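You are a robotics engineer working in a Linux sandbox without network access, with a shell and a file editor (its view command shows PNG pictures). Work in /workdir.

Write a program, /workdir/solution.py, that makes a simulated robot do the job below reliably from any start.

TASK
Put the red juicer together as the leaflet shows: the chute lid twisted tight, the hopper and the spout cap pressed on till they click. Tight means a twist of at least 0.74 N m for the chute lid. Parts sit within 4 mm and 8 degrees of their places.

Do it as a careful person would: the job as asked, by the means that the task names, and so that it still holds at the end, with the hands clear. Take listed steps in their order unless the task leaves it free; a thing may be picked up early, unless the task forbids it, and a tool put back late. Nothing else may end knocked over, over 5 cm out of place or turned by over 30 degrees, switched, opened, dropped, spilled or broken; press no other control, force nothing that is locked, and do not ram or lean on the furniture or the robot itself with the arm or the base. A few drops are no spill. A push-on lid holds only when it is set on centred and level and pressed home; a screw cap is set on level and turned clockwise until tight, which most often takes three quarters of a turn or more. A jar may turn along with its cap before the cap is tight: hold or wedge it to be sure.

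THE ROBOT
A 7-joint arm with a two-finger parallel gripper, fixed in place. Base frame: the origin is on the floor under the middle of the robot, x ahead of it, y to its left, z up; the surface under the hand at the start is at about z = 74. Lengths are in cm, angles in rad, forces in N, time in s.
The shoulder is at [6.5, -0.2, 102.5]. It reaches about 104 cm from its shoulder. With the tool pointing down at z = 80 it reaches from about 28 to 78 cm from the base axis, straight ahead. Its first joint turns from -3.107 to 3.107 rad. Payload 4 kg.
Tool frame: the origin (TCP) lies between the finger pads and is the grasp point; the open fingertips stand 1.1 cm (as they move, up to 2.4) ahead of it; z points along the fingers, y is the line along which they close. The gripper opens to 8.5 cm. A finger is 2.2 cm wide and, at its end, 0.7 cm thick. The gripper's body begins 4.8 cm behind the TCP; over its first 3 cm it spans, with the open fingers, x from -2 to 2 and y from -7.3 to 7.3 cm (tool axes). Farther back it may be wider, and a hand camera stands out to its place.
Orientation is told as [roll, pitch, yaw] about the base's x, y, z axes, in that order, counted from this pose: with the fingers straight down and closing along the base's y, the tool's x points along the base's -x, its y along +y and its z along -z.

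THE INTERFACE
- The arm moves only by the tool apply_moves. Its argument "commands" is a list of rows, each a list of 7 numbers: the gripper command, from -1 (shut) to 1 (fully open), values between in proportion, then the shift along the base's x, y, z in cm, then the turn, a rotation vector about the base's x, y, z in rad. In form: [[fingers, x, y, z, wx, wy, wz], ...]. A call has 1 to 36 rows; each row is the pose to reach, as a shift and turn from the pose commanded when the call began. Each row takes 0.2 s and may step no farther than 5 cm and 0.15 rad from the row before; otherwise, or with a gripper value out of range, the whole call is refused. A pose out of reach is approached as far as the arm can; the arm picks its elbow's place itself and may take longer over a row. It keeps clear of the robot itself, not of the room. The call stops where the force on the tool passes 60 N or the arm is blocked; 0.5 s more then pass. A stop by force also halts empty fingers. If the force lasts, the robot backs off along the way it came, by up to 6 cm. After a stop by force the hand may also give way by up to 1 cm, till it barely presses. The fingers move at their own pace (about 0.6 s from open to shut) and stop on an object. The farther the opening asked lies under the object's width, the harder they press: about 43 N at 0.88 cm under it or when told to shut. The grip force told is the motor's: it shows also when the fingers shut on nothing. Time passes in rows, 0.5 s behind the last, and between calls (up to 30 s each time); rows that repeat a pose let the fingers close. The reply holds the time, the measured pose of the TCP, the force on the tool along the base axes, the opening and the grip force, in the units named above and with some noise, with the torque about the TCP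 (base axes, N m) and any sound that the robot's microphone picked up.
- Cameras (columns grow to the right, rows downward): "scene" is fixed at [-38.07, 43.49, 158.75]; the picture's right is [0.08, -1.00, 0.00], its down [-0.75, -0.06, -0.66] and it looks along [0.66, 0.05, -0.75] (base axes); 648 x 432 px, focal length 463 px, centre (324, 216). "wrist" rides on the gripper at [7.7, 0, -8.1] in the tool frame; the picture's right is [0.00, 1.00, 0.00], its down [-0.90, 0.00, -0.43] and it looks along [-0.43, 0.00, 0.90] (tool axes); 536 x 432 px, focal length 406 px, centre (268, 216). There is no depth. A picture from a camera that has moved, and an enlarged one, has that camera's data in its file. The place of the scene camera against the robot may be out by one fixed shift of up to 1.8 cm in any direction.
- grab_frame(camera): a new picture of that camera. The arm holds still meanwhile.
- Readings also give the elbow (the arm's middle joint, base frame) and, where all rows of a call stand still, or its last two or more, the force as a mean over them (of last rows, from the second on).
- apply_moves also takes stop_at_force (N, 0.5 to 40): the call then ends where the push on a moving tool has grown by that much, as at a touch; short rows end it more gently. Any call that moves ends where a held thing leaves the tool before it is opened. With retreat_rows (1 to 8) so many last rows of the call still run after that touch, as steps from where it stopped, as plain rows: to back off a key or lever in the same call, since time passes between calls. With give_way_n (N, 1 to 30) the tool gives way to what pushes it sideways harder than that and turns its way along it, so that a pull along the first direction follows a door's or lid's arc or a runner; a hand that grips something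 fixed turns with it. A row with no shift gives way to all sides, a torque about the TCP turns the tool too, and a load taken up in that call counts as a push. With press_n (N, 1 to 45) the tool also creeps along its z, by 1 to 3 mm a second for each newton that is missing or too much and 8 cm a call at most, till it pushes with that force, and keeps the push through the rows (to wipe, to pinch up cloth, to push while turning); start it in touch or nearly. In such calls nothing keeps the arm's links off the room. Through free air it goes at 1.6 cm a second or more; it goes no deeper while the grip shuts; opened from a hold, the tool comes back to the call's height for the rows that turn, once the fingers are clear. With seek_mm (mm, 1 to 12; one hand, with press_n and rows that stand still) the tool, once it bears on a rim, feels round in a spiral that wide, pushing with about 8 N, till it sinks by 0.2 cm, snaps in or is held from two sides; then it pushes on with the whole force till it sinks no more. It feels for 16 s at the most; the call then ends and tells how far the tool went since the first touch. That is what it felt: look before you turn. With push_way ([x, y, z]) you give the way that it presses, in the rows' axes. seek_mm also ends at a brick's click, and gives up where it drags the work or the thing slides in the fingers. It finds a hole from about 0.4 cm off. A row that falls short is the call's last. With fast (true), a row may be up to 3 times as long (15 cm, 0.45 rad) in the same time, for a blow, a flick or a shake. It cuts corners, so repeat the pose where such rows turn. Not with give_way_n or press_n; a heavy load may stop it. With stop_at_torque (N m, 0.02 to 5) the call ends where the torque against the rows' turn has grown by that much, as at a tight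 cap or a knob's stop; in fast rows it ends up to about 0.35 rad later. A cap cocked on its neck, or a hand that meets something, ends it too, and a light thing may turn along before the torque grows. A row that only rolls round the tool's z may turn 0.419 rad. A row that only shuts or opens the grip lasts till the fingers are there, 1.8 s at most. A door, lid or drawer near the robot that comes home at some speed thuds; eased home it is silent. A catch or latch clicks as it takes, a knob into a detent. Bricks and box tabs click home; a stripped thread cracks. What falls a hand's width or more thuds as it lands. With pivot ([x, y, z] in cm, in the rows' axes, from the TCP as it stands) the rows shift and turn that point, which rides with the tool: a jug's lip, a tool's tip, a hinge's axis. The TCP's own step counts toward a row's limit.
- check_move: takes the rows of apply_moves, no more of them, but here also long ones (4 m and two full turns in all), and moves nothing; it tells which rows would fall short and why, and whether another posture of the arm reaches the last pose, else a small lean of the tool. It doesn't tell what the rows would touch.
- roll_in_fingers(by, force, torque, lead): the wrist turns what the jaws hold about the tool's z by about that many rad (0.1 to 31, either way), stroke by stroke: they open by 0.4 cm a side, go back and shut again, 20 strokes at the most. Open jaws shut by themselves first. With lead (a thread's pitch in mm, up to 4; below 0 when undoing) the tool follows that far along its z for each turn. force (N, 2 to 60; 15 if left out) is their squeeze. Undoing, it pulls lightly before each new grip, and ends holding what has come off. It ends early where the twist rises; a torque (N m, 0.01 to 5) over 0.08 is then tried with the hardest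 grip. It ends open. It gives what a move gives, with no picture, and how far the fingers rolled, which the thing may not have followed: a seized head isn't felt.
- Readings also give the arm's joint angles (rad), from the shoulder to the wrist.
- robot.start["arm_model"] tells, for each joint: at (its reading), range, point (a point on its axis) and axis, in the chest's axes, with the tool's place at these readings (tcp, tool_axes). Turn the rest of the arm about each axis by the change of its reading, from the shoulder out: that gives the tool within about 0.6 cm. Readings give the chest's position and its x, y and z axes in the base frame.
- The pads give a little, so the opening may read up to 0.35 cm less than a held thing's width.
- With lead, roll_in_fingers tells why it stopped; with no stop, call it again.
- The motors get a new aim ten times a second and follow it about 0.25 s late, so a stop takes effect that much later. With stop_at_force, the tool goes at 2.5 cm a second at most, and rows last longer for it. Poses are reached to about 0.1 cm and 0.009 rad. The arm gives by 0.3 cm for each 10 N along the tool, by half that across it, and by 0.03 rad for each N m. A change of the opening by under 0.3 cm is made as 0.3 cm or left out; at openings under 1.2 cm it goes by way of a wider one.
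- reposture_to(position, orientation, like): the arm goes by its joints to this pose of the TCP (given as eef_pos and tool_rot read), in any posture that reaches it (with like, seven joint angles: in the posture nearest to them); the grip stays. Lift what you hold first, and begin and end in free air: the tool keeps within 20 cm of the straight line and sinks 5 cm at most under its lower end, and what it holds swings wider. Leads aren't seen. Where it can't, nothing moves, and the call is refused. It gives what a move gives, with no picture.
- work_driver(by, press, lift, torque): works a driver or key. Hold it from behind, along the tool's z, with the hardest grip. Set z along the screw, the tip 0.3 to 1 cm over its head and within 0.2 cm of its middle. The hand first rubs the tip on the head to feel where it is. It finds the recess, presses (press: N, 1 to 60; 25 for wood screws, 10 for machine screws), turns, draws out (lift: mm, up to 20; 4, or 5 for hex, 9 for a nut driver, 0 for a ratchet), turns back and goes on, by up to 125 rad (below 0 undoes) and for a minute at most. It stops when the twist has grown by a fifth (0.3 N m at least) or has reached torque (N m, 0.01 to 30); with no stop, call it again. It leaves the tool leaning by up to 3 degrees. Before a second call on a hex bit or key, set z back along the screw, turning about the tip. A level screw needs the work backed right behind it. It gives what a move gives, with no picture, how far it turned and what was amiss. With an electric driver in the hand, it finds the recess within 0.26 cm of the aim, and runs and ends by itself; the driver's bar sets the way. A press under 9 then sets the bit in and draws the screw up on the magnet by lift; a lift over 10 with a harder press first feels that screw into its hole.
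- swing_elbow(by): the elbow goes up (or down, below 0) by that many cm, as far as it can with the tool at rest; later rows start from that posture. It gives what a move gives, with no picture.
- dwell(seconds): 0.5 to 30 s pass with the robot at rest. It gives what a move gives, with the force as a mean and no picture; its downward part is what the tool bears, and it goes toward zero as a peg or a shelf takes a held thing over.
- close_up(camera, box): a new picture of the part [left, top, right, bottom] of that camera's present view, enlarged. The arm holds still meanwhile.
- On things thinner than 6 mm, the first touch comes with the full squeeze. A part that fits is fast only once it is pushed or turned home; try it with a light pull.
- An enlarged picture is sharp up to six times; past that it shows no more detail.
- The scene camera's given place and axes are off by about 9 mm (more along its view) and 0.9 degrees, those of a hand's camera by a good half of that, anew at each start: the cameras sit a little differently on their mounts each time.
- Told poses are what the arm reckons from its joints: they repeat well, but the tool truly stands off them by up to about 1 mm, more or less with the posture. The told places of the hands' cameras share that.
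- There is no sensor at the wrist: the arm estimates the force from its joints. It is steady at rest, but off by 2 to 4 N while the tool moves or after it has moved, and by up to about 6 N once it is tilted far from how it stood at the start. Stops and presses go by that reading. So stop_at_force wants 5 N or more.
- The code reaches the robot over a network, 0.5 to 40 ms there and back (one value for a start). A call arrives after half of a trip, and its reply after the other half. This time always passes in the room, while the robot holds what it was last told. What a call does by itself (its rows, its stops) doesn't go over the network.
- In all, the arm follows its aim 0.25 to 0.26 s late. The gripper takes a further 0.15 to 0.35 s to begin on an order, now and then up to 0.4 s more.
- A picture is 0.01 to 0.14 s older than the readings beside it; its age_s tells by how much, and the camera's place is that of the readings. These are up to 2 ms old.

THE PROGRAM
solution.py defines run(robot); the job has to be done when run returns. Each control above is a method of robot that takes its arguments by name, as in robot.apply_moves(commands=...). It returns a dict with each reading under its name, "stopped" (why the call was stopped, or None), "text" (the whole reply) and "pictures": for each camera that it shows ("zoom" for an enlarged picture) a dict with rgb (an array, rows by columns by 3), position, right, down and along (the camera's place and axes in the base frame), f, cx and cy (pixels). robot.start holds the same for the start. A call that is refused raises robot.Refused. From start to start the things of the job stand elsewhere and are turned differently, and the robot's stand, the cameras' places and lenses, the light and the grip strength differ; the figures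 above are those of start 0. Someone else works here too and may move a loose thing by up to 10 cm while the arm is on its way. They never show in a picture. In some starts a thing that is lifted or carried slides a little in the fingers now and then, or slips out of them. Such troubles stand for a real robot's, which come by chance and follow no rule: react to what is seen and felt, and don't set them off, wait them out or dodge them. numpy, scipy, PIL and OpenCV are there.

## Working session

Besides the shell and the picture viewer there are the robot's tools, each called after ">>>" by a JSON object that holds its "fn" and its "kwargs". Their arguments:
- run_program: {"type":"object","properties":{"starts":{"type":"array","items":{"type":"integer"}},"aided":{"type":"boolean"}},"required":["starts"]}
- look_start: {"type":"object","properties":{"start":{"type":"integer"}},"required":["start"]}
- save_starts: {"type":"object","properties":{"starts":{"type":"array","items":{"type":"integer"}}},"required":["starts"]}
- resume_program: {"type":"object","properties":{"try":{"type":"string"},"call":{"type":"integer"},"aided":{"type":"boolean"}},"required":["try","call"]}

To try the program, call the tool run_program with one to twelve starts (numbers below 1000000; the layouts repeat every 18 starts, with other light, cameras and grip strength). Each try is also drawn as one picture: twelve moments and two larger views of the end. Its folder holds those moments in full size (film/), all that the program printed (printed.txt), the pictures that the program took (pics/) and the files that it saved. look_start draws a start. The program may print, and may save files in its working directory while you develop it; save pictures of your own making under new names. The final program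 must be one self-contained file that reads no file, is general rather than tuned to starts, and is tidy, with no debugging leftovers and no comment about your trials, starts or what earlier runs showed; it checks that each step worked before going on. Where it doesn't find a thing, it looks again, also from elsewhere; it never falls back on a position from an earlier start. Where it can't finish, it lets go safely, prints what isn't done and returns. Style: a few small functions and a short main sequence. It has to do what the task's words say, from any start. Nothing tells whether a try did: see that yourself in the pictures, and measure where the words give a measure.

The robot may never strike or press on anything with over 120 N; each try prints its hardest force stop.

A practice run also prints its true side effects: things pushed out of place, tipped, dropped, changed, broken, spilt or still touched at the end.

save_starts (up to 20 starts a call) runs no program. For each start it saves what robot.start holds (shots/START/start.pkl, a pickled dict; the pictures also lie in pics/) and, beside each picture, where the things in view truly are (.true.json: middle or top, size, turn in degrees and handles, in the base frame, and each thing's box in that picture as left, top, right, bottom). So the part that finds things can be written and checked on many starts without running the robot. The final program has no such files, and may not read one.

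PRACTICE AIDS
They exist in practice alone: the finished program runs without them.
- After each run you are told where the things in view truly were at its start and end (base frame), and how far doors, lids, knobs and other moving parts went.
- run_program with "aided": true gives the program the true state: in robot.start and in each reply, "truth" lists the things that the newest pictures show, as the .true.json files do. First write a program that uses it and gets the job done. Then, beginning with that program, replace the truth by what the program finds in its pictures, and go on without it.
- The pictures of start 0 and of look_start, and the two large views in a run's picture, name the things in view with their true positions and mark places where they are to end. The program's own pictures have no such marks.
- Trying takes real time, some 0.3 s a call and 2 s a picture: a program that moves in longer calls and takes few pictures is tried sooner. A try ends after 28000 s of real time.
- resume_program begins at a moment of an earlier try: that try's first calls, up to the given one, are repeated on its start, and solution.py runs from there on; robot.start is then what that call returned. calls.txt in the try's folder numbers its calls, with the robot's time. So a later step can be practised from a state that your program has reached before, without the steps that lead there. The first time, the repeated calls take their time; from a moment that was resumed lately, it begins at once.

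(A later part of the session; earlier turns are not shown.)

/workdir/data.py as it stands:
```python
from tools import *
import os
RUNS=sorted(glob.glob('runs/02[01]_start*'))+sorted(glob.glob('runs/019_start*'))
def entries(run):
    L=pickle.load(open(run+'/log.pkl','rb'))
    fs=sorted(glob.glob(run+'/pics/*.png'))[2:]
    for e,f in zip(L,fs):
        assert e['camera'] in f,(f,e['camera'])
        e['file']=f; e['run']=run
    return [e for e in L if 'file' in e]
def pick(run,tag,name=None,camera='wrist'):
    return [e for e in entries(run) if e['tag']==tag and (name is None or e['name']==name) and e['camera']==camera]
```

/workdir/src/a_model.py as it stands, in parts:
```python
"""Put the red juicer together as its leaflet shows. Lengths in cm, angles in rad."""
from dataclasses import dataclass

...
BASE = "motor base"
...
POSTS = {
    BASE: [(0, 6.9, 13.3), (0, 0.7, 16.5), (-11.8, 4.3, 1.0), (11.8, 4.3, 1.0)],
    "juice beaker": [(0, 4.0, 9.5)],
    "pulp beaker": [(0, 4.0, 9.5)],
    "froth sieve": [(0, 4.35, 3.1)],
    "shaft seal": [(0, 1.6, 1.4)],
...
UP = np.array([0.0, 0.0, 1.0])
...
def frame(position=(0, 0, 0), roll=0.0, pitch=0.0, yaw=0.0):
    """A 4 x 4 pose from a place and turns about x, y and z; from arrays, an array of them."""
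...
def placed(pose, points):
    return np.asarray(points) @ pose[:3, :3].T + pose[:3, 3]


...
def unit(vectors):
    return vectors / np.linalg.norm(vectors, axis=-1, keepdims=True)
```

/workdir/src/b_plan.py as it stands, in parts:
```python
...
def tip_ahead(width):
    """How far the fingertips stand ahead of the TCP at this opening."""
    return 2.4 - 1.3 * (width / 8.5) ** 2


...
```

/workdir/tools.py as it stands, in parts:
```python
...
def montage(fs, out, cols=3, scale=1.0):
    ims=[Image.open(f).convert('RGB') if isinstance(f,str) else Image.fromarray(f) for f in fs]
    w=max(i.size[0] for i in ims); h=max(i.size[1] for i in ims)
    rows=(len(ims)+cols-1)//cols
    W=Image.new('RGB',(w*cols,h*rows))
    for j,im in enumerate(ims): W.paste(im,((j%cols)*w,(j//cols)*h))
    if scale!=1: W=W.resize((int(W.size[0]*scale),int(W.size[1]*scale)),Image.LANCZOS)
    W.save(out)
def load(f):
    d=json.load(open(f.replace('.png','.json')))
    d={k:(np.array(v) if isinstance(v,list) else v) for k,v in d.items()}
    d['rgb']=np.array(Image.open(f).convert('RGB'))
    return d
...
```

View /workdir/pics/m0.png

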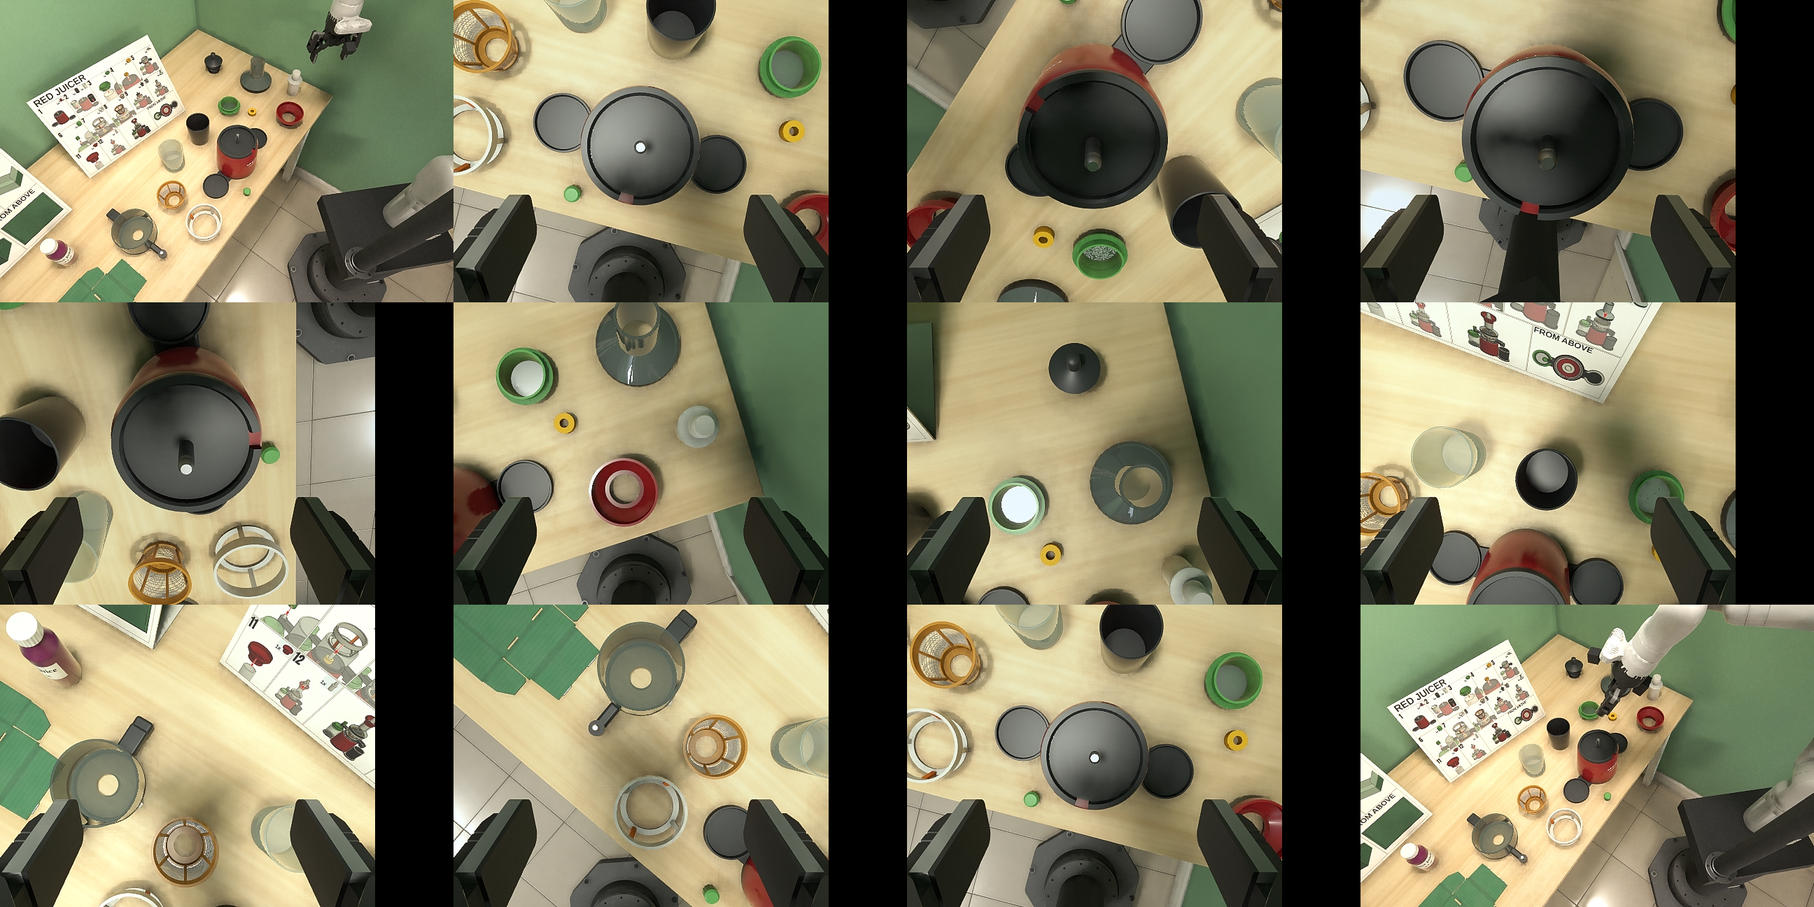

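```bash
cd /workdir && python -c "
from data import *
r='runs/021_start12'
L=entries(r)
fs=[]
for n in ['juicing bowl','spout cap','wiper cage','cone strainer']:
    for t in ('hover','near','lifted','above','placed'): fs.append(pick(r,t,n)[0]['file'])
montage(fs,'pics/m0.png',5,0.62)
fs=[]
for n in ['screw auger','chute lid','feed hopper','food pusher']:
    for t in ('hover','near','lifted','above','placed'): fs.append(pick(r,t,n)[0]['file'])
montage(fs,'pics/m1.png',5,0.62)
"
```

```text
(no output)
```

View /workdir/pics/m0.png

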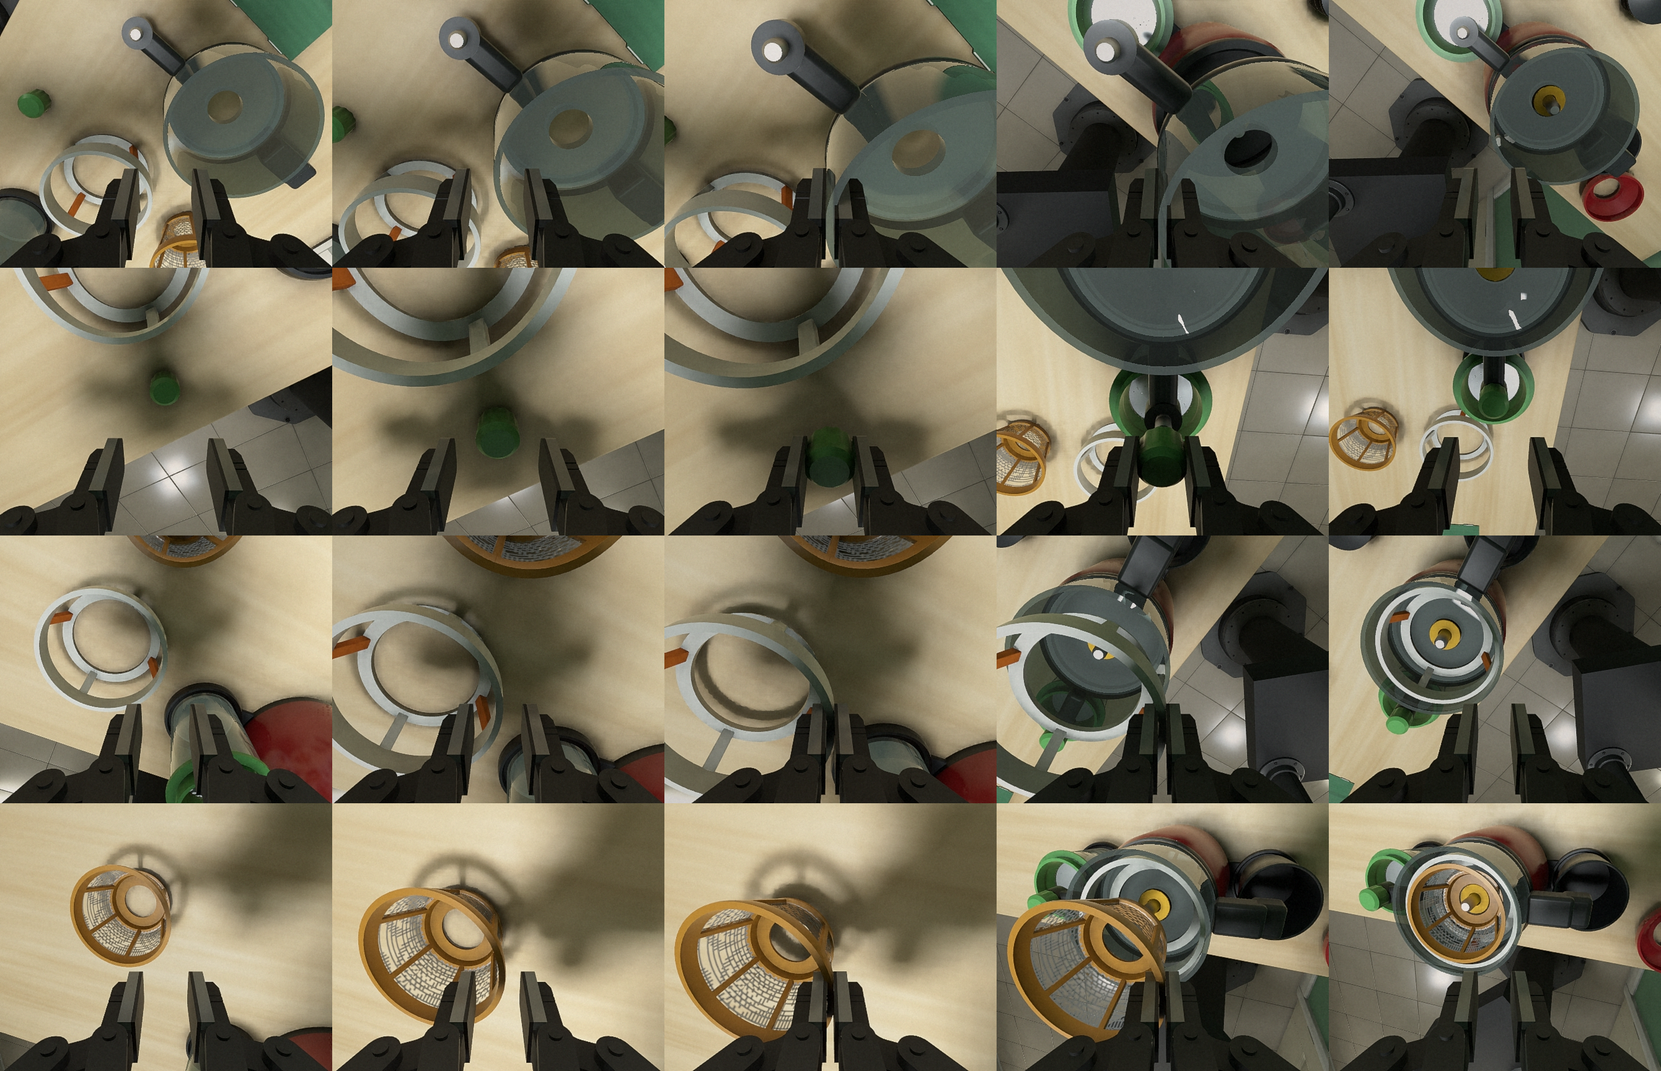

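View /workdir/pics/m1.png

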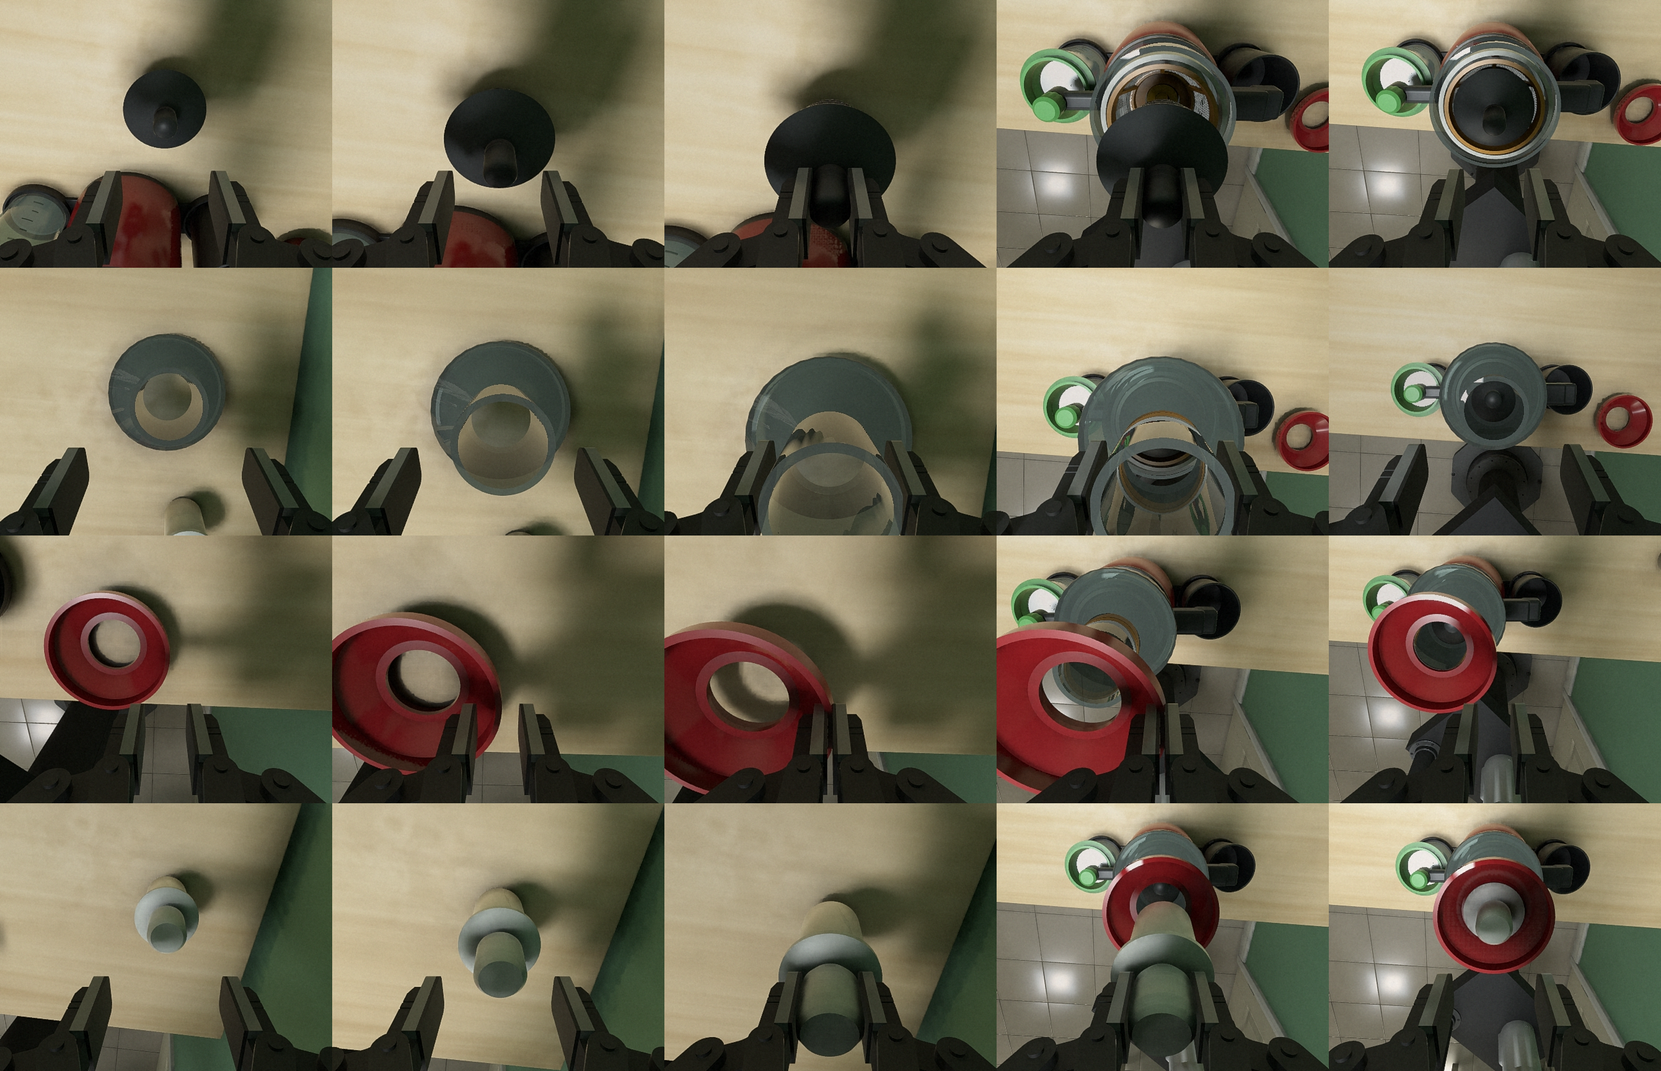

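```bash
cd /workdir && cat > src/d_sight.py <<'E'


# ---------------------------------------------------------------- pictures

MOUNT = frame((7.7, 0, -8.25)) @ frame(pitch=-0.445) @ frame(yaw=np.pi / 2)


def look_up(image, pixels):
    """An image's values at an array (rows, columns, 2) of pixel places; zero outside it."""
    return cv2.remap(image, (pixels - 0.5).astype(np.float32), None, cv2.INTER_LINEAR)


class Picture:
    """A camera's picture, with the place of the camera and the edges in it."""

    def __init__(self, data, camera, opening=None):
        self.camera, self.focal, self.centre = camera, data["f"], np.array([data["cx"], data["cy"]])
        self.tone = np.log(data["rgb"].astype(np.float32) + 15)
        self.free = np.ones(self.tone.shape[:2], np.float32)
        if opening is not None:
            self.mask_fingers(opening)
        down, right = np.gradient(gaussian_filter(self.tone, (0.8, 0.8, 0)), axis=(0, 1))
        strength = np.sqrt((right ** 2 + down ** 2).sum(-1)) + 1e-6
        weight = self.free / strength / (0.5 * strength + gaussian_filter(strength, 3) + 0.01)
        # The edges' normals with their angle doubled, so that either sign of the contrast counts alike.
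        self.edges = np.stack([(right ** 2 - down ** 2).sum(-1), (2 * right * down).sum(-1)], -1) * weight[..., None]
        self.blurred = {}

    def mask_fingers(self, opening):
        side, tip = opening / 2, tip_ahead(opening)
        for sign in (1, -1):
            for boxes in (((1.2, side - 0.1, side + 1.0, tip + 0.1), (1.2, side - 0.1, side + 1.5, tip - 4.0)),
                          ((1.5, side, side + 1.6, tip - 3.8), (2.0, side, side + 3.8, tip - 6.5))):
                corners = [(x, sign * y, z) for wide, inner, outer, z in boxes for x in (wide, -wide) for y in (inner, outer)]
                local = placed(np.linalg.inv(MOUNT), corners)
                hull = cv2.convexHull((self.centre + self.focal * local[:, :2] / local[:, 2:]).astype(np.int32))
                cv2.fillConvexPoly(self.free, hull, 0)

    def pixels(self, poses, points, camera=None):
        """Where points of a part show, for one pose of it or an array of them."""
        relative = np.linalg.inv(self.camera if camera is None else camera) @ poses
        local = points @ relative[..., :3, :3].swapaxes(-1, -2) + relative[..., None, :3, 3]
        return self.centre + self.focal * local[..., :2] / local[..., 2:].clip(0.1)

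    def normals(self, pose, points, tangents):
        along = unit(self.pixels(pose, points + 0.01 * tangents) - self.pixels(pose, points))
        return along[:, ::-1] * [1, -1]

    def edge_strength(self, pixels, normals, blur=0):
        """How clearly there is an edge with these normals at pixels (any number, point, 2)."""
        if blur not in self.blurred:
            self.blurred[blur] = gaussian_filter(self.edges, (blur, blur, 0))
        edges, (x, y) = look_up(self.blurred[blur], pixels), normals.T
        return edges[..., 0] * (x * x - y * y) + edges[..., 1] * 2 * x * y
E
cat > lab.py <<'E'
from data import *
import types
def build(*parts):
    m=types.ModuleType('m'); import sys; sys.modules['m']=m
    exec(compile(''.join(open('src/'+p).read() for p in parts),'built','exec'),m.__dict__); return m
def true_pose(m,e,name):
    t=e['truth'].get(name)
    if t is None: return None
    p=m.frame([*t['centre'][:2],t['centre'][2]-t['size'][2]/2],yaw=np.radians(t['yaw']))
    if abs(p[2,3]-74)<0.16: p[2,3]=74
    return p@m.frame([0,0.25,0]) if name=='juicing bowl' else p
def picture(m,e,mount=None):
    d=load(e['file'])
    if e['camera']=='wrist': p=m.Picture(d,e['hand']@(m.MOUNT if mount is None else mount),e['width'])
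    else:
        c=np.eye(4); u,_,vt=np.linalg.svd(np.stack([d['right'],d['down'],d['along']],1)); c[:3,:3]=u@vt; c[:3,3]=d['position']; p=m.Picture(d,c)
    p.rgb=d['rgb']; p.data=d; return p
E
python -c "
from lab import *
m=build('a_model.py','b_plan.py','d_sight.py')
r='runs/021_start12'; ims=[]
for e in [pick(r,'hover','pulp beaker')[0],pick(r,'hover','screw auger')[0],pick(r,'lifted','wiper cage')[0]]:
    p=picture(m,e); im=p.rgb.copy(); im[...,2]=np.where(p.free<.5,im[...,2]//2+100,im[...,2]); ims.append(im)
    ims.append(np.repeat((np.linalg.norm(p.edges,axis=-1)*200).clip(0,255).astype(np.uint8)[...,None],3,2))
montage(ims[::2]+ims[1::2],'pics/m0.png',3)
# told camera vs MOUNT
for r in RUNS[:27:3]:
    o=[]
    for e in entries(r)[1:40]:
        if e['camera']!='wrist': continue
        d=load(e['file']); c=np.eye(4); c[:3,:3]=np.stack([d['right'],d['down'],d['along']],1); c[:3,3]=d['position']
        x=np.linalg.inv(e['hand']@m.MOUNT)@c; o.append(np.r_[x[:3,3],x[2,1],x[0,2],x[1,0],d['f']])
    print(r,np.mean(o,0).round(3),np.std(o,0).round(3))
"
```

```text
runs/020_start0 [-1.900e-02  1.000e-02  5.000e-03  1.000e-03 -1.000e-03  1.000e-03
  4.058e+02] [0.028 0.028 0.019 0.001 0.001 0.001 0.   ]
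runs/020_start13 [-6.000e-03  2.200e-02  2.000e-03  0.000e+00  1.000e-03 -1.000e-03
  4.058e+02] [0.027 0.026 0.019 0.001 0.001 0.001 0.   ]
runs/020_start3 [-1.100e-02 -2.900e-02  2.500e-02  0.000e+00  0.000e+00 -0.000e+00
  4.058e+02] [0.021 0.022 0.02  0.001 0.001 0.001 0.   ]
runs/020_start7 [-2.600e-02  1.000e-03 -9.000e-03  0.000e+00  0.000e+00 -1.000e-03
  4.058e+02] [0.025 0.039 0.018 0.001 0.001 0.001 0.   ]
runs/021_start11 [ 2.200e-02 -1.800e-02  6.000e-03 -1.000e-03  1.000e-03 -2.000e-03
  4.058e+02] [0.021 0.033 0.016 0.001 0.001 0.001 0.   ]
runs/021_start16 [-2.000e-03  7.000e-03  8.000e-03  1.000e-03  0.000e+00  1.000e-03
  4.058e+02] [0.028 0.026 0.015 0.001 0.001 0.001 0.   ]
runs/021_start21 [-2.000e-03 -2.900e-02 -3.000e-03  0.000e+00  2.000e-03  0.000e+00
  4.058e+02] [0.026 0.032 0.017 0.002 0.001 0.001 0.   ]
runs/021_start28 [-1.900e-02  3.000e-03 -1.200e-02  0.000e+00  1.000e-03 -2.000e-03
  4.058e+02] [0.03  0.032 0.016 0.001 0.001 0.001 0.   ]
runs/019_start0 [-2.200e-02 -1.100e-02 -5.000e-03  1.000e-03 -0.000e+00  1.000e-03
  4.058e+02] [0.025 0.026 0.015 0.001 0.001 0.001 0.   ]
```

View /workdir/pics/m0.png

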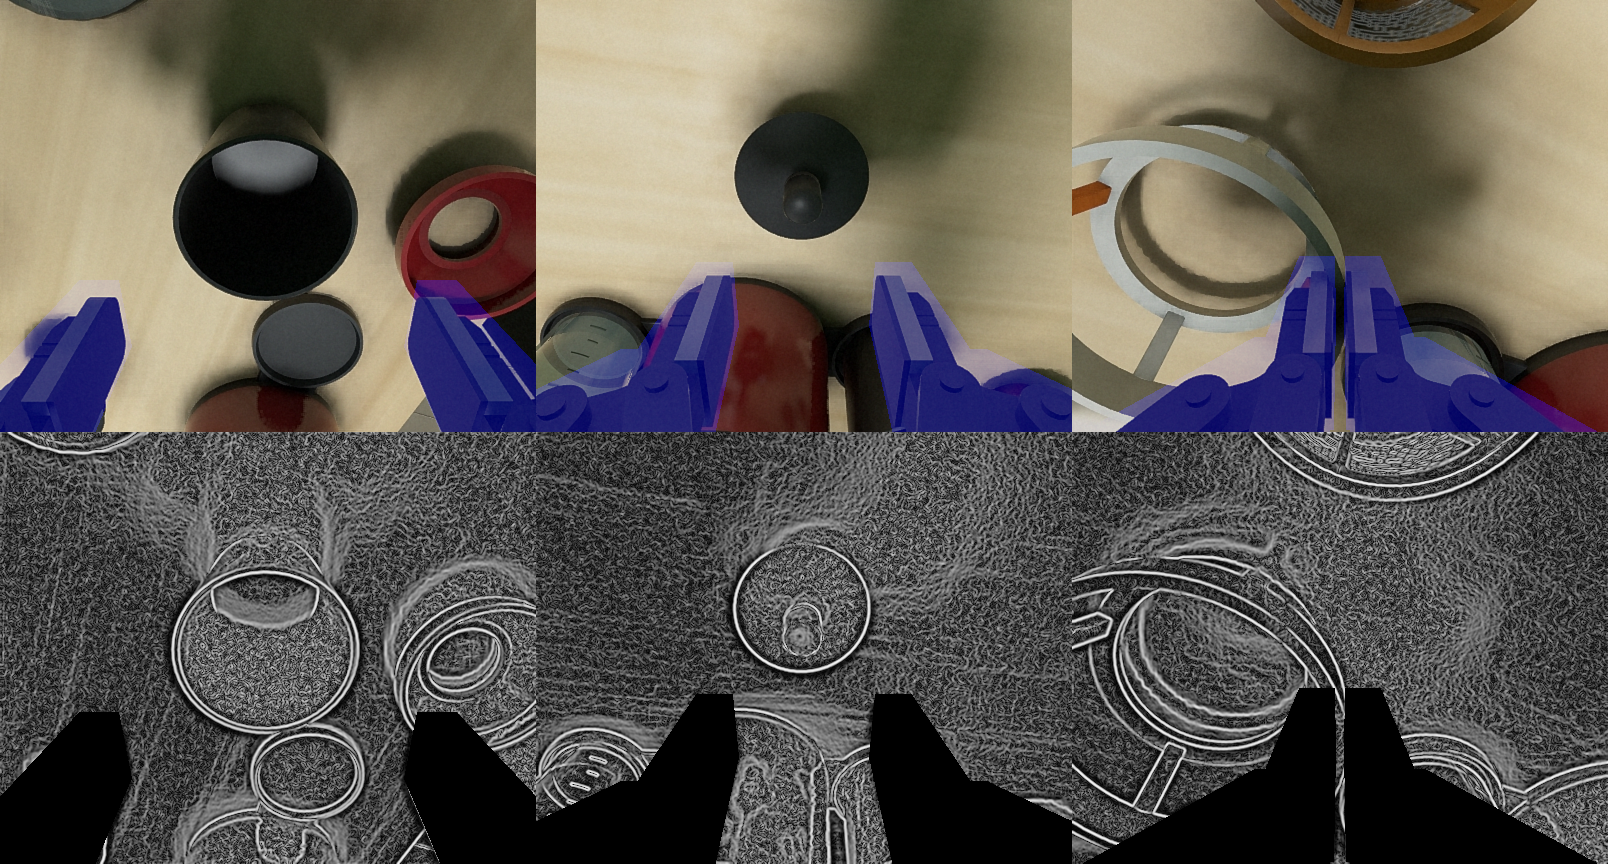

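```bash
cd /workdir && cat > src/d_shapes.py <<'E'


# The parts are turned on a lathe: for each body its place along the part's x, and its section as (radius, height).
SHAPES = {
    BASE: [(0, [(6.9, 0.5), (6.12, 12.5), (6.12, 13.3), (5.52, 13.3), (5.52, 12.5), (0.42, 12.5), (0.42, 16.5), (0, 16.5), (0, 0.5)]),
           (-11.8, [(4.3, 0), (4.3, 1.0), (3.9, 1.0), (3.9, 0.6), (0, 0.6), (0, 0)]),
           (11.8, [(4.3, 0), (4.3, 1.0), (3.9, 1.0), (3.9, 0.6), (0, 0.6), (0, 0)])],
    "juice beaker": [(0, [(3.6, 0), (4.0, 9.5), (3.75, 9.5), (3.37, 0.3), (0, 0.3), (0, 0)])],
    "pulp beaker": [(0, [(3.6, 0), (4.0, 9.5), (3.75, 9.5), (3.37, 0.3), (0, 0.3), (0, 0)])],
    "froth sieve": [(0, [(3.62, 1.85), (3.62, 3.1), (3.3, 3.1), (2.5, 0.2), (0, 0.2), (0, 0), (3.3, 0), (3.6, 1.6), (4.33, 1.6), (4.33, 1.85)])],
    "shaft seal": [(0, [(1.6, 0), (1.6, 1.4), (0.7, 1.4), (0.7, 0)])],
    "juicing bowl": [(0, [(5.3, 0), (5.9, 7.2), (5.58, 7.2), (5.2, 1.1), (1.73, 1.1), (1.73, 0)]),
                     (-10.4, [(1.2, 1.5), (1.2, 3.0), (0.35, 3.0), (0.35, 4.2), (0, 4.2), (0, 1.5)])],
    "spout cap": [(0, [(1.2, 0), (1.2, 1.75), (0.9, 2.1), (0, 2.1), (0, 0)])],
    "wiper cage": [(0, [(5.35, 4.0), (5.35, 5.0), (4.95, 5.0), (4.95, 4.0)]), (0, [(4.75, 0), (4.75, 0.4), (3.8, 0.4), (3.8, 0)])],
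    "cone strainer": [(0, [(4.42, 4.8), (4.42, 5.65), (4.1, 5.65), (4.1, 4.8)]), (0, [(2.8, 0), (2.8, 0.5), (1.65, 0.5), (1.65, 0)])],
    "screw auger": [(0, [(2.0, 0), (3.75, 5.0), (0.95, 6.0), (0.95, 8.3), (0, 8.8), (0, 0)])],
    "chute lid": [(0, [(6.25, 0), (6.25, 1.3), (2.65, 3.45), (2.65, 11.2), (2.27, 11.2), (2.27, 0)])],
    "feed hopper": [(0, [(3.03, 0), (5.08, 3.6), (5.08, 4.38), (4.72, 4.38), (3.03, 1.55), (2.4, 1.55), (2.4, 0)])],
    "food pusher": [(0, [(2.1, 0), (2.1, 7.0), (2.8, 7.0), (2.8, 7.6), (1.5, 7.6), (1.5, 11.0), (1.2, 11.2), (0, 11.2), (0, 0)])],
}
E
cat > src/d_sight.py <<'E'


# ---------------------------------------------------------------- pictures

def told_camera(data):
    """The pose of a picture's camera as the robot gives it; its axes are right, down and along."""
    camera = frame(data["position"])
    camera[:3, :3] = Rotation.from_matrix(np.column_stack([data["right"], data["down"], data["along"]])).as_matrix()
    return camera


def nudged(numbers):
    """A pose from a shift and a turn, six numbers or an array of them."""
    return frame(numbers[..., :3], *np.moveaxis(numbers[..., 3:], -1, 0))


def look_up(image, pixels):
    """An image's values at an array (rows, columns, 2) of pixel places; zero outside it."""
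    return cv2.remap(image, (pixels - 0.5).astype(np.float32), None, cv2.INTER_LINEAR)


class Picture:
    """A camera's picture, with the place of the camera and the edges in it."""

    def __init__(self, data, correction):
        self.told = told_camera(data)
        self.camera, self.focal, self.centre = self.told @ correction, data["f"], np.array([data["cx"], data["cy"]])
        self.tone = np.log(np.asarray(data["rgb"], np.float32) + 25)
        self.free = np.pad(np.ones(np.subtract(self.tone.shape[:2], 8), np.float32), 4)
        down, right = np.gradient(gaussian_filter(self.tone, (0.9, 0.9, 0)), axis=(0, 1))
        strength = np.sqrt((right ** 2 + down ** 2).sum(-1)) + 1e-6
        around, grain = gaussian_filter(strength, 3), np.median(strength)
        weight = (strength - 0.7 * around).clip(0) / (0.6 * strength + 1.5 * grain) / strength ** 2
        # The edges' normals with their angle doubled, so that either sign of the contrast counts alike.
        self.edges = np.stack([(right ** 2 - down ** 2).sum(-1), (2 * right * down).sum(-1)], -1) * weight[..., None]
        self.blurred = {}

    def mask_fingers(self, hand, opening):
        side, tip = opening / 2, tip_ahead(opening)
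        finger = [(1.2, side - 0.1, side + 1.0, tip), (1.2, side - 0.1, side + 1.6, tip - 4.0)]
        link = [(1.7, side, side + 1.9, tip - 3.4), (2.0, side, side + 3.8, tip - 6.5)]
        for sign, ends in product((1, -1), (finger, link)):
            corners = [(x, sign * y, z) for wide, inner, outer, z in ends for x in (wide, -wide) for y in (inner, outer)]
            cv2.fillConvexPoly(self.free, cv2.convexHull(self.pixels(hand, corners).astype(np.int32)), 0)

    def pixels(self, poses, points, camera=None):
        """Where points of a part show, for one pose of it or an array of them."""
        relative = np.linalg.inv(self.camera if camera is None else camera) @ poses
        local = points @ relative[..., :3, :3].swapaxes(-1, -2) + relative[..., None, :3, 3]
        return self.centre + self.focal * local[..., :2] / local[..., 2:].clip(0.1)

    def edge_strength(self, pixels, normals, blur=0):
        """How clearly there is an edge with these normals at pixels (any number, point, 2)."""
        if blur not in self.blurred:
            self.blurred[blur] = gaussian_filter(self.edges * self.free[..., None], (blur, blur, 0))
        edges, (x, y) = look_up(self.blurred[blur], pixels), normals.T.astype(np.float32)
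        return edges[..., 0] * (x * x - y * y) + edges[..., 1] * 2 * x * y


# ---------------------------------------------------------------- outlines

@cache
def section_image(section):
    """A body's section, filled, with 20 pixels to the cm and a margin of 1 cm."""
    image = np.zeros((400, 200), np.uint8)
    cv2.fillPoly(image, [np.round((np.array(section) + [0, 1]) * 20).astype(np.int32)], 1)
    return cv2.erode(image, np.ones((3, 3), np.uint8))


def hidden(name, points, eye):
    """Which points the part hides from the eye; all in the part's frame."""
    rays = points[:, None] + unit(eye - points)[:, None] * np.arange(0.2, 22, 0.15)[:, None]
    covered = np.zeros(len(points), bool)
    for x, section in SHAPES[name]:
        places = np.stack([np.hypot(rays[..., 0] - x, rays[..., 1]), rays[..., 2] + 1], -1)
        covered |= look_up(section_image(tuple(section)), 20 * places + 0.5).any(1)
    return covered


def lathe_lines(x, section, eye, spacing):
    """Points and directions along a body's rings, and along its sides as the eye sees them."""
    away, bearing = np.hypot(eye[0] - x, eye[1]), np.arctan2(eye[1], eye[0] - x)
    for (r, z), (next_r, next_z) in zip(section, section[1:] + section[:1]):
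        if r > 0:
            a = np.linspace(0, 2 * np.pi, int(2 * np.pi * r / spacing) + 6, endpoint=False)
            yield np.c_[x + r * np.cos(a), r * np.sin(a), 0 * a + z], np.c_[-np.sin(a), np.cos(a), 0 * a]
        grazing = (next_z - z) * r + (next_r - r) * (eye[2] - z)
        if r > 0 and next_z - z > 0.9 and abs(grazing) < (next_z - z) * away:
            for a in bearing + np.array([1, -1]) * np.arccos(grazing / ((next_z - z) * away)):
                ends = np.array([(x + radius * np.cos(a), radius * np.sin(a), height) for radius, height in ((r, z), (next_r, next_z))])
                points = np.linspace(*ends, int((next_z - z) / spacing / 2) + 3)[1:-1]
                yield points, np.tile(unit(ends[1] - ends[0]), (len(points), 1))


class Outline:
    """The edges of a part that a picture should show, with the part at about this pose."""

    def __init__(self, picture, name, pose, hiders=(), apart=5):
        self.picture = picture
        eye = (np.linalg.inv(pose) @ picture.camera)[:3, 3]
        self.scale = picture.focal / np.linalg.norm(eye - 0.5 * POSTS[name][0][2] * UP)
        lines = [line for x, section in SHAPES[name] for line in lathe_lines(x, section, eye, apart / self.scale)]
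        points, directions = map(np.vstack, zip(*lines))
        seen = ~hidden(name, points, eye)
        self.whole = seen.sum()
        for other, where in hiders:
            into = np.linalg.inv(where)
            seen &= ~hidden(other, placed(into @ pose, points), (into @ picture.camera)[:3, 3])
        pixels = picture.pixels(pose, points)
        seen &= look_up(picture.free, pixels[None])[0] > 0.5
        self.points = points[seen]
        self.normals = unit(picture.pixels(pose, points + 0.01 * directions) - pixels)[seen, ::-1] * [1, -1]

    def strength(self, poses, blur=0):
        """For each of many poses: the sum of the edges that lie under the outline."""
        return self.picture.edge_strength(self.picture.pixels(poses, self.points), self.normals, blur).sum(1)

    def match(self, pose, reach):
        """Find the edge next to each point, so many pixels away at most."""
        steps = np.linspace(-reach - 0.5, reach + 0.5, int(4 * reach) + 3)
        pixels = self.picture.pixels(pose, self.points)
        profile = self.picture.edge_strength(pixels + steps[:, None, None] * self.normals, self.normals)
        best, each = (profile * (1 - 0.4 * (steps[:, None] / reach) ** 2))[1:-1].argmax(0) + 1, np.arange(len(pixels))
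        near = profile[np.clip(best + np.arange(-2, 3)[:, None], 0, len(steps) - 1), each].clip(0) + 1e-6
        self.found = pixels + (steps[best] + np.linspace(-1, 1, 5) @ near / near.sum(0))[:, None] * self.normals
        self.weights = profile[best, each].clip(0, 1) ** 2

    def misses(self, pose, camera=None):
        """How many pixels the outline lies off the edges that were found."""
        return self.weights * ((self.picture.pixels(pose, self.points, camera) - self.found) * self.normals).sum(1)
E
sed -i 's/^from dataclasses import dataclass/from dataclasses import dataclass\nfrom functools import cache\nfrom itertools import product/' src/a_model.py
cat > lab.py <<'E'
from data import *
import types, sys, time
def build(*parts):
    m=types.ModuleType('m'); sys.modules['m']=m
    exec(compile(''.join(open('src/'+p).read() for p in parts),'built','exec'),m.__dict__); return m
m=build('a_model.py','d_shapes.py','b_plan.py','d_sight.py')
MOUNT=m.frame((7.7,0,-8.25))@m.frame(pitch=-0.445)@m.frame(yaw=np.pi/2)
def true_pose(e,name):
    t=e['truth'].get(name)
    if t is None: return None
    p=m.frame([*t['centre'][:2],t['centre'][2]-t['size'][2]/2],yaw=np.radians(t['yaw']))
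    if abs(p[2,3]-74)<0.16: p[2,3]=74
    return p@m.frame([0,0.25,0]) if name=='juicing bowl' else p
CAL=pickle.load(open('cal.pkl','rb')) if os.path.exists('cal.pkl') else {}
def picture(e,corr=None):
    d=load(e['file'])
    if corr is None: corr=CAL.get((e['run'],e['camera']),np.eye(4))
    p=m.Picture(d,corr)
    if e['camera']=='wrist': p.mask_fingers(e['hand'],e['width'])
    p.rgb=d['rgb']; return p
def overlay(p,name,pose,im=None,k=1,col=(255,0,255),hiders=()):
    im=cv2.resize(p.rgb,None,fx=k,fy=k,interpolation=cv2.INTER_CUBIC) if im is None else im
    o=m.Outline(p,name,pose,hiders)
    for q in p.pixels(pose,o.points)*k-0.5: cv2.circle(im,(int(q[0]*16),int(q[1]*16)),10,col,-1,cv2.LINE_AA,4)
    return im
def crop(im,c,h,size=None):
    M=np.float32([[1,0,h-c[0]],[0,1,h-c[1]]]); o=cv2.warpAffine(im,np.round(M),(2*h,2*h))
    return o if size is None else cv2.resize(o,(size,size),interpolation=cv2.INTER_AREA if size<2*h else cv2.INTER_CUBIC)
E
cat > cal1.py <<'E'
from lab import *
from scipy.optimize import least_squares
# calibration with known true poses (for measuring only)
out={}
for r in RUNS:
    obs=[]
    for e in pick(r,'calib')+pick(r,'survey')+pick(r,'hover'):
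        p=picture(e,np.eye(4))
        for n in ([m.BASE] if e['tag']=='calib' else [e['name']] if e['tag']=='hover' else ['pulp beaker','shaft seal','feed hopper','wiper cage']):
            pose=true_pose(e,n)
            if pose is None or abs(pose[2,3]-74)>0.2: continue
            if e['tag']=='hover' and n in('spout cap','food pusher','screw auger','chute lid'): continue
            o=m.Outline(p,n,pose)
            if len(o.points)<0.8*o.whole: continue
            g=np.stack(np.meshgrid(*[np.arange(-1.3,1.3,.08)]*2,np.arange(-.9,1,.3)),-1).reshape(-1,3)
            ps=m.frame(g)@pose; s=o.strength(ps,1); b=ps[s.argmax()]
            o.match(b,2); obs.append((o,pose))
    x=np.zeros(6)
    for it in range(3):
        f=lambda x:np.concatenate([o.misses(pose,o.picture.told@m.nudged(x)) for o,pose in obs])
        x=least_squares(f,x,loss='cauchy',f_scale=1.0 if it else 3,x_scale=[1,1,1,.03,.03,.03]).x
        for o,pose in obs:
            o.picture.camera=o.picture.told@m.nudged(x); o.match(pose,3)
    print(r,len(obs),x.round(3),np.percentile(abs(f(x)),[50,90]).round(2),flush=True)
    out[r,'wrist']=m.nudged(x)
pickle.dump(out,open('cal.pkl','wb'))
E
time python cal1.py
```

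```text
runs/020_start0 18 [ 0.466 -0.314  0.827  0.     0.004  0.002] [0.48 1.52]
runs/020_start1 15 [-0.159 -0.161 -0.107 -0.002 -0.002  0.001] [0.45 1.39]
runs/020_start10 17 [-0.005 -0.488  0.184 -0.005 -0.002  0.002] [0.52 1.75]
runs/020_start13 20 [ 0.143  0.08  -0.015  0.009 -0.003  0.007] [0.51 1.69]
runs/020_start15 18 [ 0.556  0.006  0.336 -0.002  0.     0.004] [0.5  1.85]
runs/020_start24 16 [-0.049 -0.418  0.546 -0.009 -0.012 -0.   ] [0.5  1.62]
runs/020_start3 15 [-0.552 -0.355 -0.854  0.011 -0.008  0.002] [0.5 1.6]
runs/020_start4 17 [ 0.158 -0.79   0.385 -0.008  0.007 -0.002] [0.52 1.63]
runs/020_start5 15 [0.132 0.408 0.398 0.001 0.014 0.   ] [0.55 1.85]
runs/020_start7 15 [0.271 0.01  0.305 0.011 0.001 0.006] [0.48 1.45]
runs/020_start8 18 [-0.423  0.055  0.145  0.007 -0.01   0.001] [0.48 1.57]
runs/020_start9 17 [ 0.108  0.128 -0.982 -0.004 -0.001  0.002] [0.42 1.41]
runs/021_start11 18 [-0.062  0.363  0.32  -0.004  0.002 -0.002] [0.52 1.85]
runs/021_start12 19 [-0.148 -0.137 -0.322  0.     0.008 -0.007] [0.7  2.07]
runs/021_start14 19 [-0.433 -0.188  0.221  0.007 -0.002 -0.002] [0.47 1.46]
runs/021_start16 18 [ 0.839 -0.111  0.003 -0.002 -0.001  0.006] [0.48 1.62]
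runs/021_start17 19 [ 0.17   0.443 -0.107  0.001 -0.002  0.001] [0.59 2.05]
runs/021_start18 22 [-0.151  0.176  0.925  0.004 -0.003 -0.008] [0.53 1.98]
runs/021_start21 19 [ 0.278 -0.343  0.307 -0.     0.001  0.001] [0.46 1.44]
runs/021_start23 18 [-0.147 -0.087 -0.699 -0.     0.001 -0.01 ] [0.55 1.98]
runs/021_start25 18 [-0.537 -0.188  0.279 -0.01  -0.007 -0.007] [0.51 1.56]
runs/021_start28 18 [-0.255  0.055  0.567  0.005 -0.002 -0.001] [0.52 1.72]
runs/021_start31 20 [ 0.114  0.043 -0.778  0.     0.002  0.006] [0.44 1.59]
runs/021_start35 17 [ 0.223 -0.17   0.291 -0.007 -0.01   0.008] [0.57 1.88]
runs/019_start0 13 [ 0.485 -0.231  0.887  0.002  0.004 -0.001] [0.53 1.54]
runs/019_start2 19 [-0.354 -0.323 -0.31  -0.002 -0.004 -0.007] [0.46 1.8 ]
runs/019_start6 17 [-0.407 -0.11  -0.159  0.007  0.004 -0.003] [0.54 1.59]
real	2m49.028s
user	2m32.708s
sys	0m33.623s
```

```bash
cd /workdir && cat > rz2.py <<'E'
from lab import *
from multiprocessing import Pool
cv2.setNumThreads(1)
def one(args):
    name,x0,R,Z=args
    rs=np.arange(0.1,R,0.04); zs=np.arange(-0.5,Z,0.04); rr,zz=np.meshgrid(rs,zs); acc=np.zeros(rr.shape+(3,)); cnt=np.zeros_like(acc)+1e-6
    for r in RUNS[:24:2]:
        es=pick(r,'calib')+pick(r,'placed','shaft seal')+pick(r,'placed','juice beaker')*(x0==0) if name==m.BASE else pick(r,'hover',name)[:1]+pick(r,'near',name)[:1]+[e for e in pick(r,'survey')+pick(r,'calib') if name in e['truth']]
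        for e in es:
            pose=true_pose(e,name)
            if pose is None or pose[2,3]>74.2: continue
            p=picture(e); o=m.Outline(p,name,pose)
            if len(o.points)<0.5*o.whole: continue
            g=np.stack(np.meshgrid(*[np.arange(-.12,.121,.03)]*2,[0]),-1).reshape(-1,3)
            ps=m.frame(g)@pose; pose=ps[o.strength(ps,0).argmax()]@m.frame((x0,0,0))
            eye=(np.linalg.inv(pose)@p.camera)[:3,3]; b=np.arctan2(eye[1],eye[0])
            for a in np.arange(24)*np.pi/12+0.1:
                c,s=np.cos(a+b),np.sin(a+b)
                P=np.stack([rr*c,rr*s,zz],-1); q=p.pixels(pose,P); t=m.unit(p.pixels(pose,P+0.01*np.array([-s,c,0]))-q)
                E=m.look_up(p.edges*p.free[...,None],q); x,y=t[...,1],-t[...,0]
                k=0 if np.cos(a)<-0.5 else 1 if np.cos(a)>0.5 else 2
                acc[...,k]+=E[...,0]*(x*x-y*y)+E[...,1]*2*x*y; cnt[...,k]+=m.look_up(p.free,q)
    return (name,x0),(rs,zs,acc/cnt)
jobs=[(m.BASE,0,7.5,17),(m.BASE,-11.8,5,2)]+[(n,0,m.POSTS[n][0][1]+0.6,max(p[2] for p in m.POSTS[n])+0.6) for n in m.STEPS]+[('juicing bowl',-10.4,2,5)]
with Pool(2) as P: R=dict(P.map(one,jobs,1))
pickle.dump(R,open('rz.pkl','wb'))
E
export OMP_NUM_THREADS=1 OPENBLAS_NUM_THREADS=1; time timeout 570 python rz2.py
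```

```text
real	1m55.957s
user	3m41.223s
sys	0m2.084s
```

```bash
cd /workdir && cat > rz3.py <<'E'
from lab import *
R=pickle.load(open('rz.pkl','rb'))
def im(key,k=2):
    rs,zs,A=R[key]; I=cv2.resize((A.clip(0,1)**0.8*255).astype(np.uint8),None,fx=k,fy=k,interpolation=cv2.INTER_LINEAR)[::-1].copy()
    X=lambda r:int((r-rs[0])/0.04*k+k/2); Y=lambda z:int(I.shape[0]-(z-zs[0])/0.04*k-k/2)
    for r in range(1,8):
        for z in range(0,18): cv2.circle(I,(X(r),Y(z)),1,(160,160,160),-1)
    for z in range(0,18): cv2.putText(I,str(z),(0,Y(z)+4),0,0.4,(255,255,0))
    for x,sec in m.SHAPES[key[0]]:
        if x==key[1]: cv2.polylines(I,[np.array([(X(r),Y(z)) for r,z in sec])],True,(255,255,0),1)
    return I
def row(keys,f,k=2):
    ims=[im(x,k) for x in keys]; H=max(i.shape[0] for i in ims)
    Image.fromarray(np.hstack([np.pad(i,((H-i.shape[0],0),(0,6),(0,0)),constant_values=60) for i in ims])).save(f)
K=list(R)
row([K[0],K[2],K[3],('chute lid',0),('food pusher',0),('screw auger',0)],'pics/m0.png')
row([('juicing bowl',0),('juicing bowl',-10.4),('wiper cage',0),('cone strainer',0)],'pics/m1.png',3)
row([K[1],('froth sieve',0),('shaft seal',0),('spout cap',0),('feed hopper',0)],'pics/m2.png',3)
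E
python rz3.py
```

```text
(no output)
```

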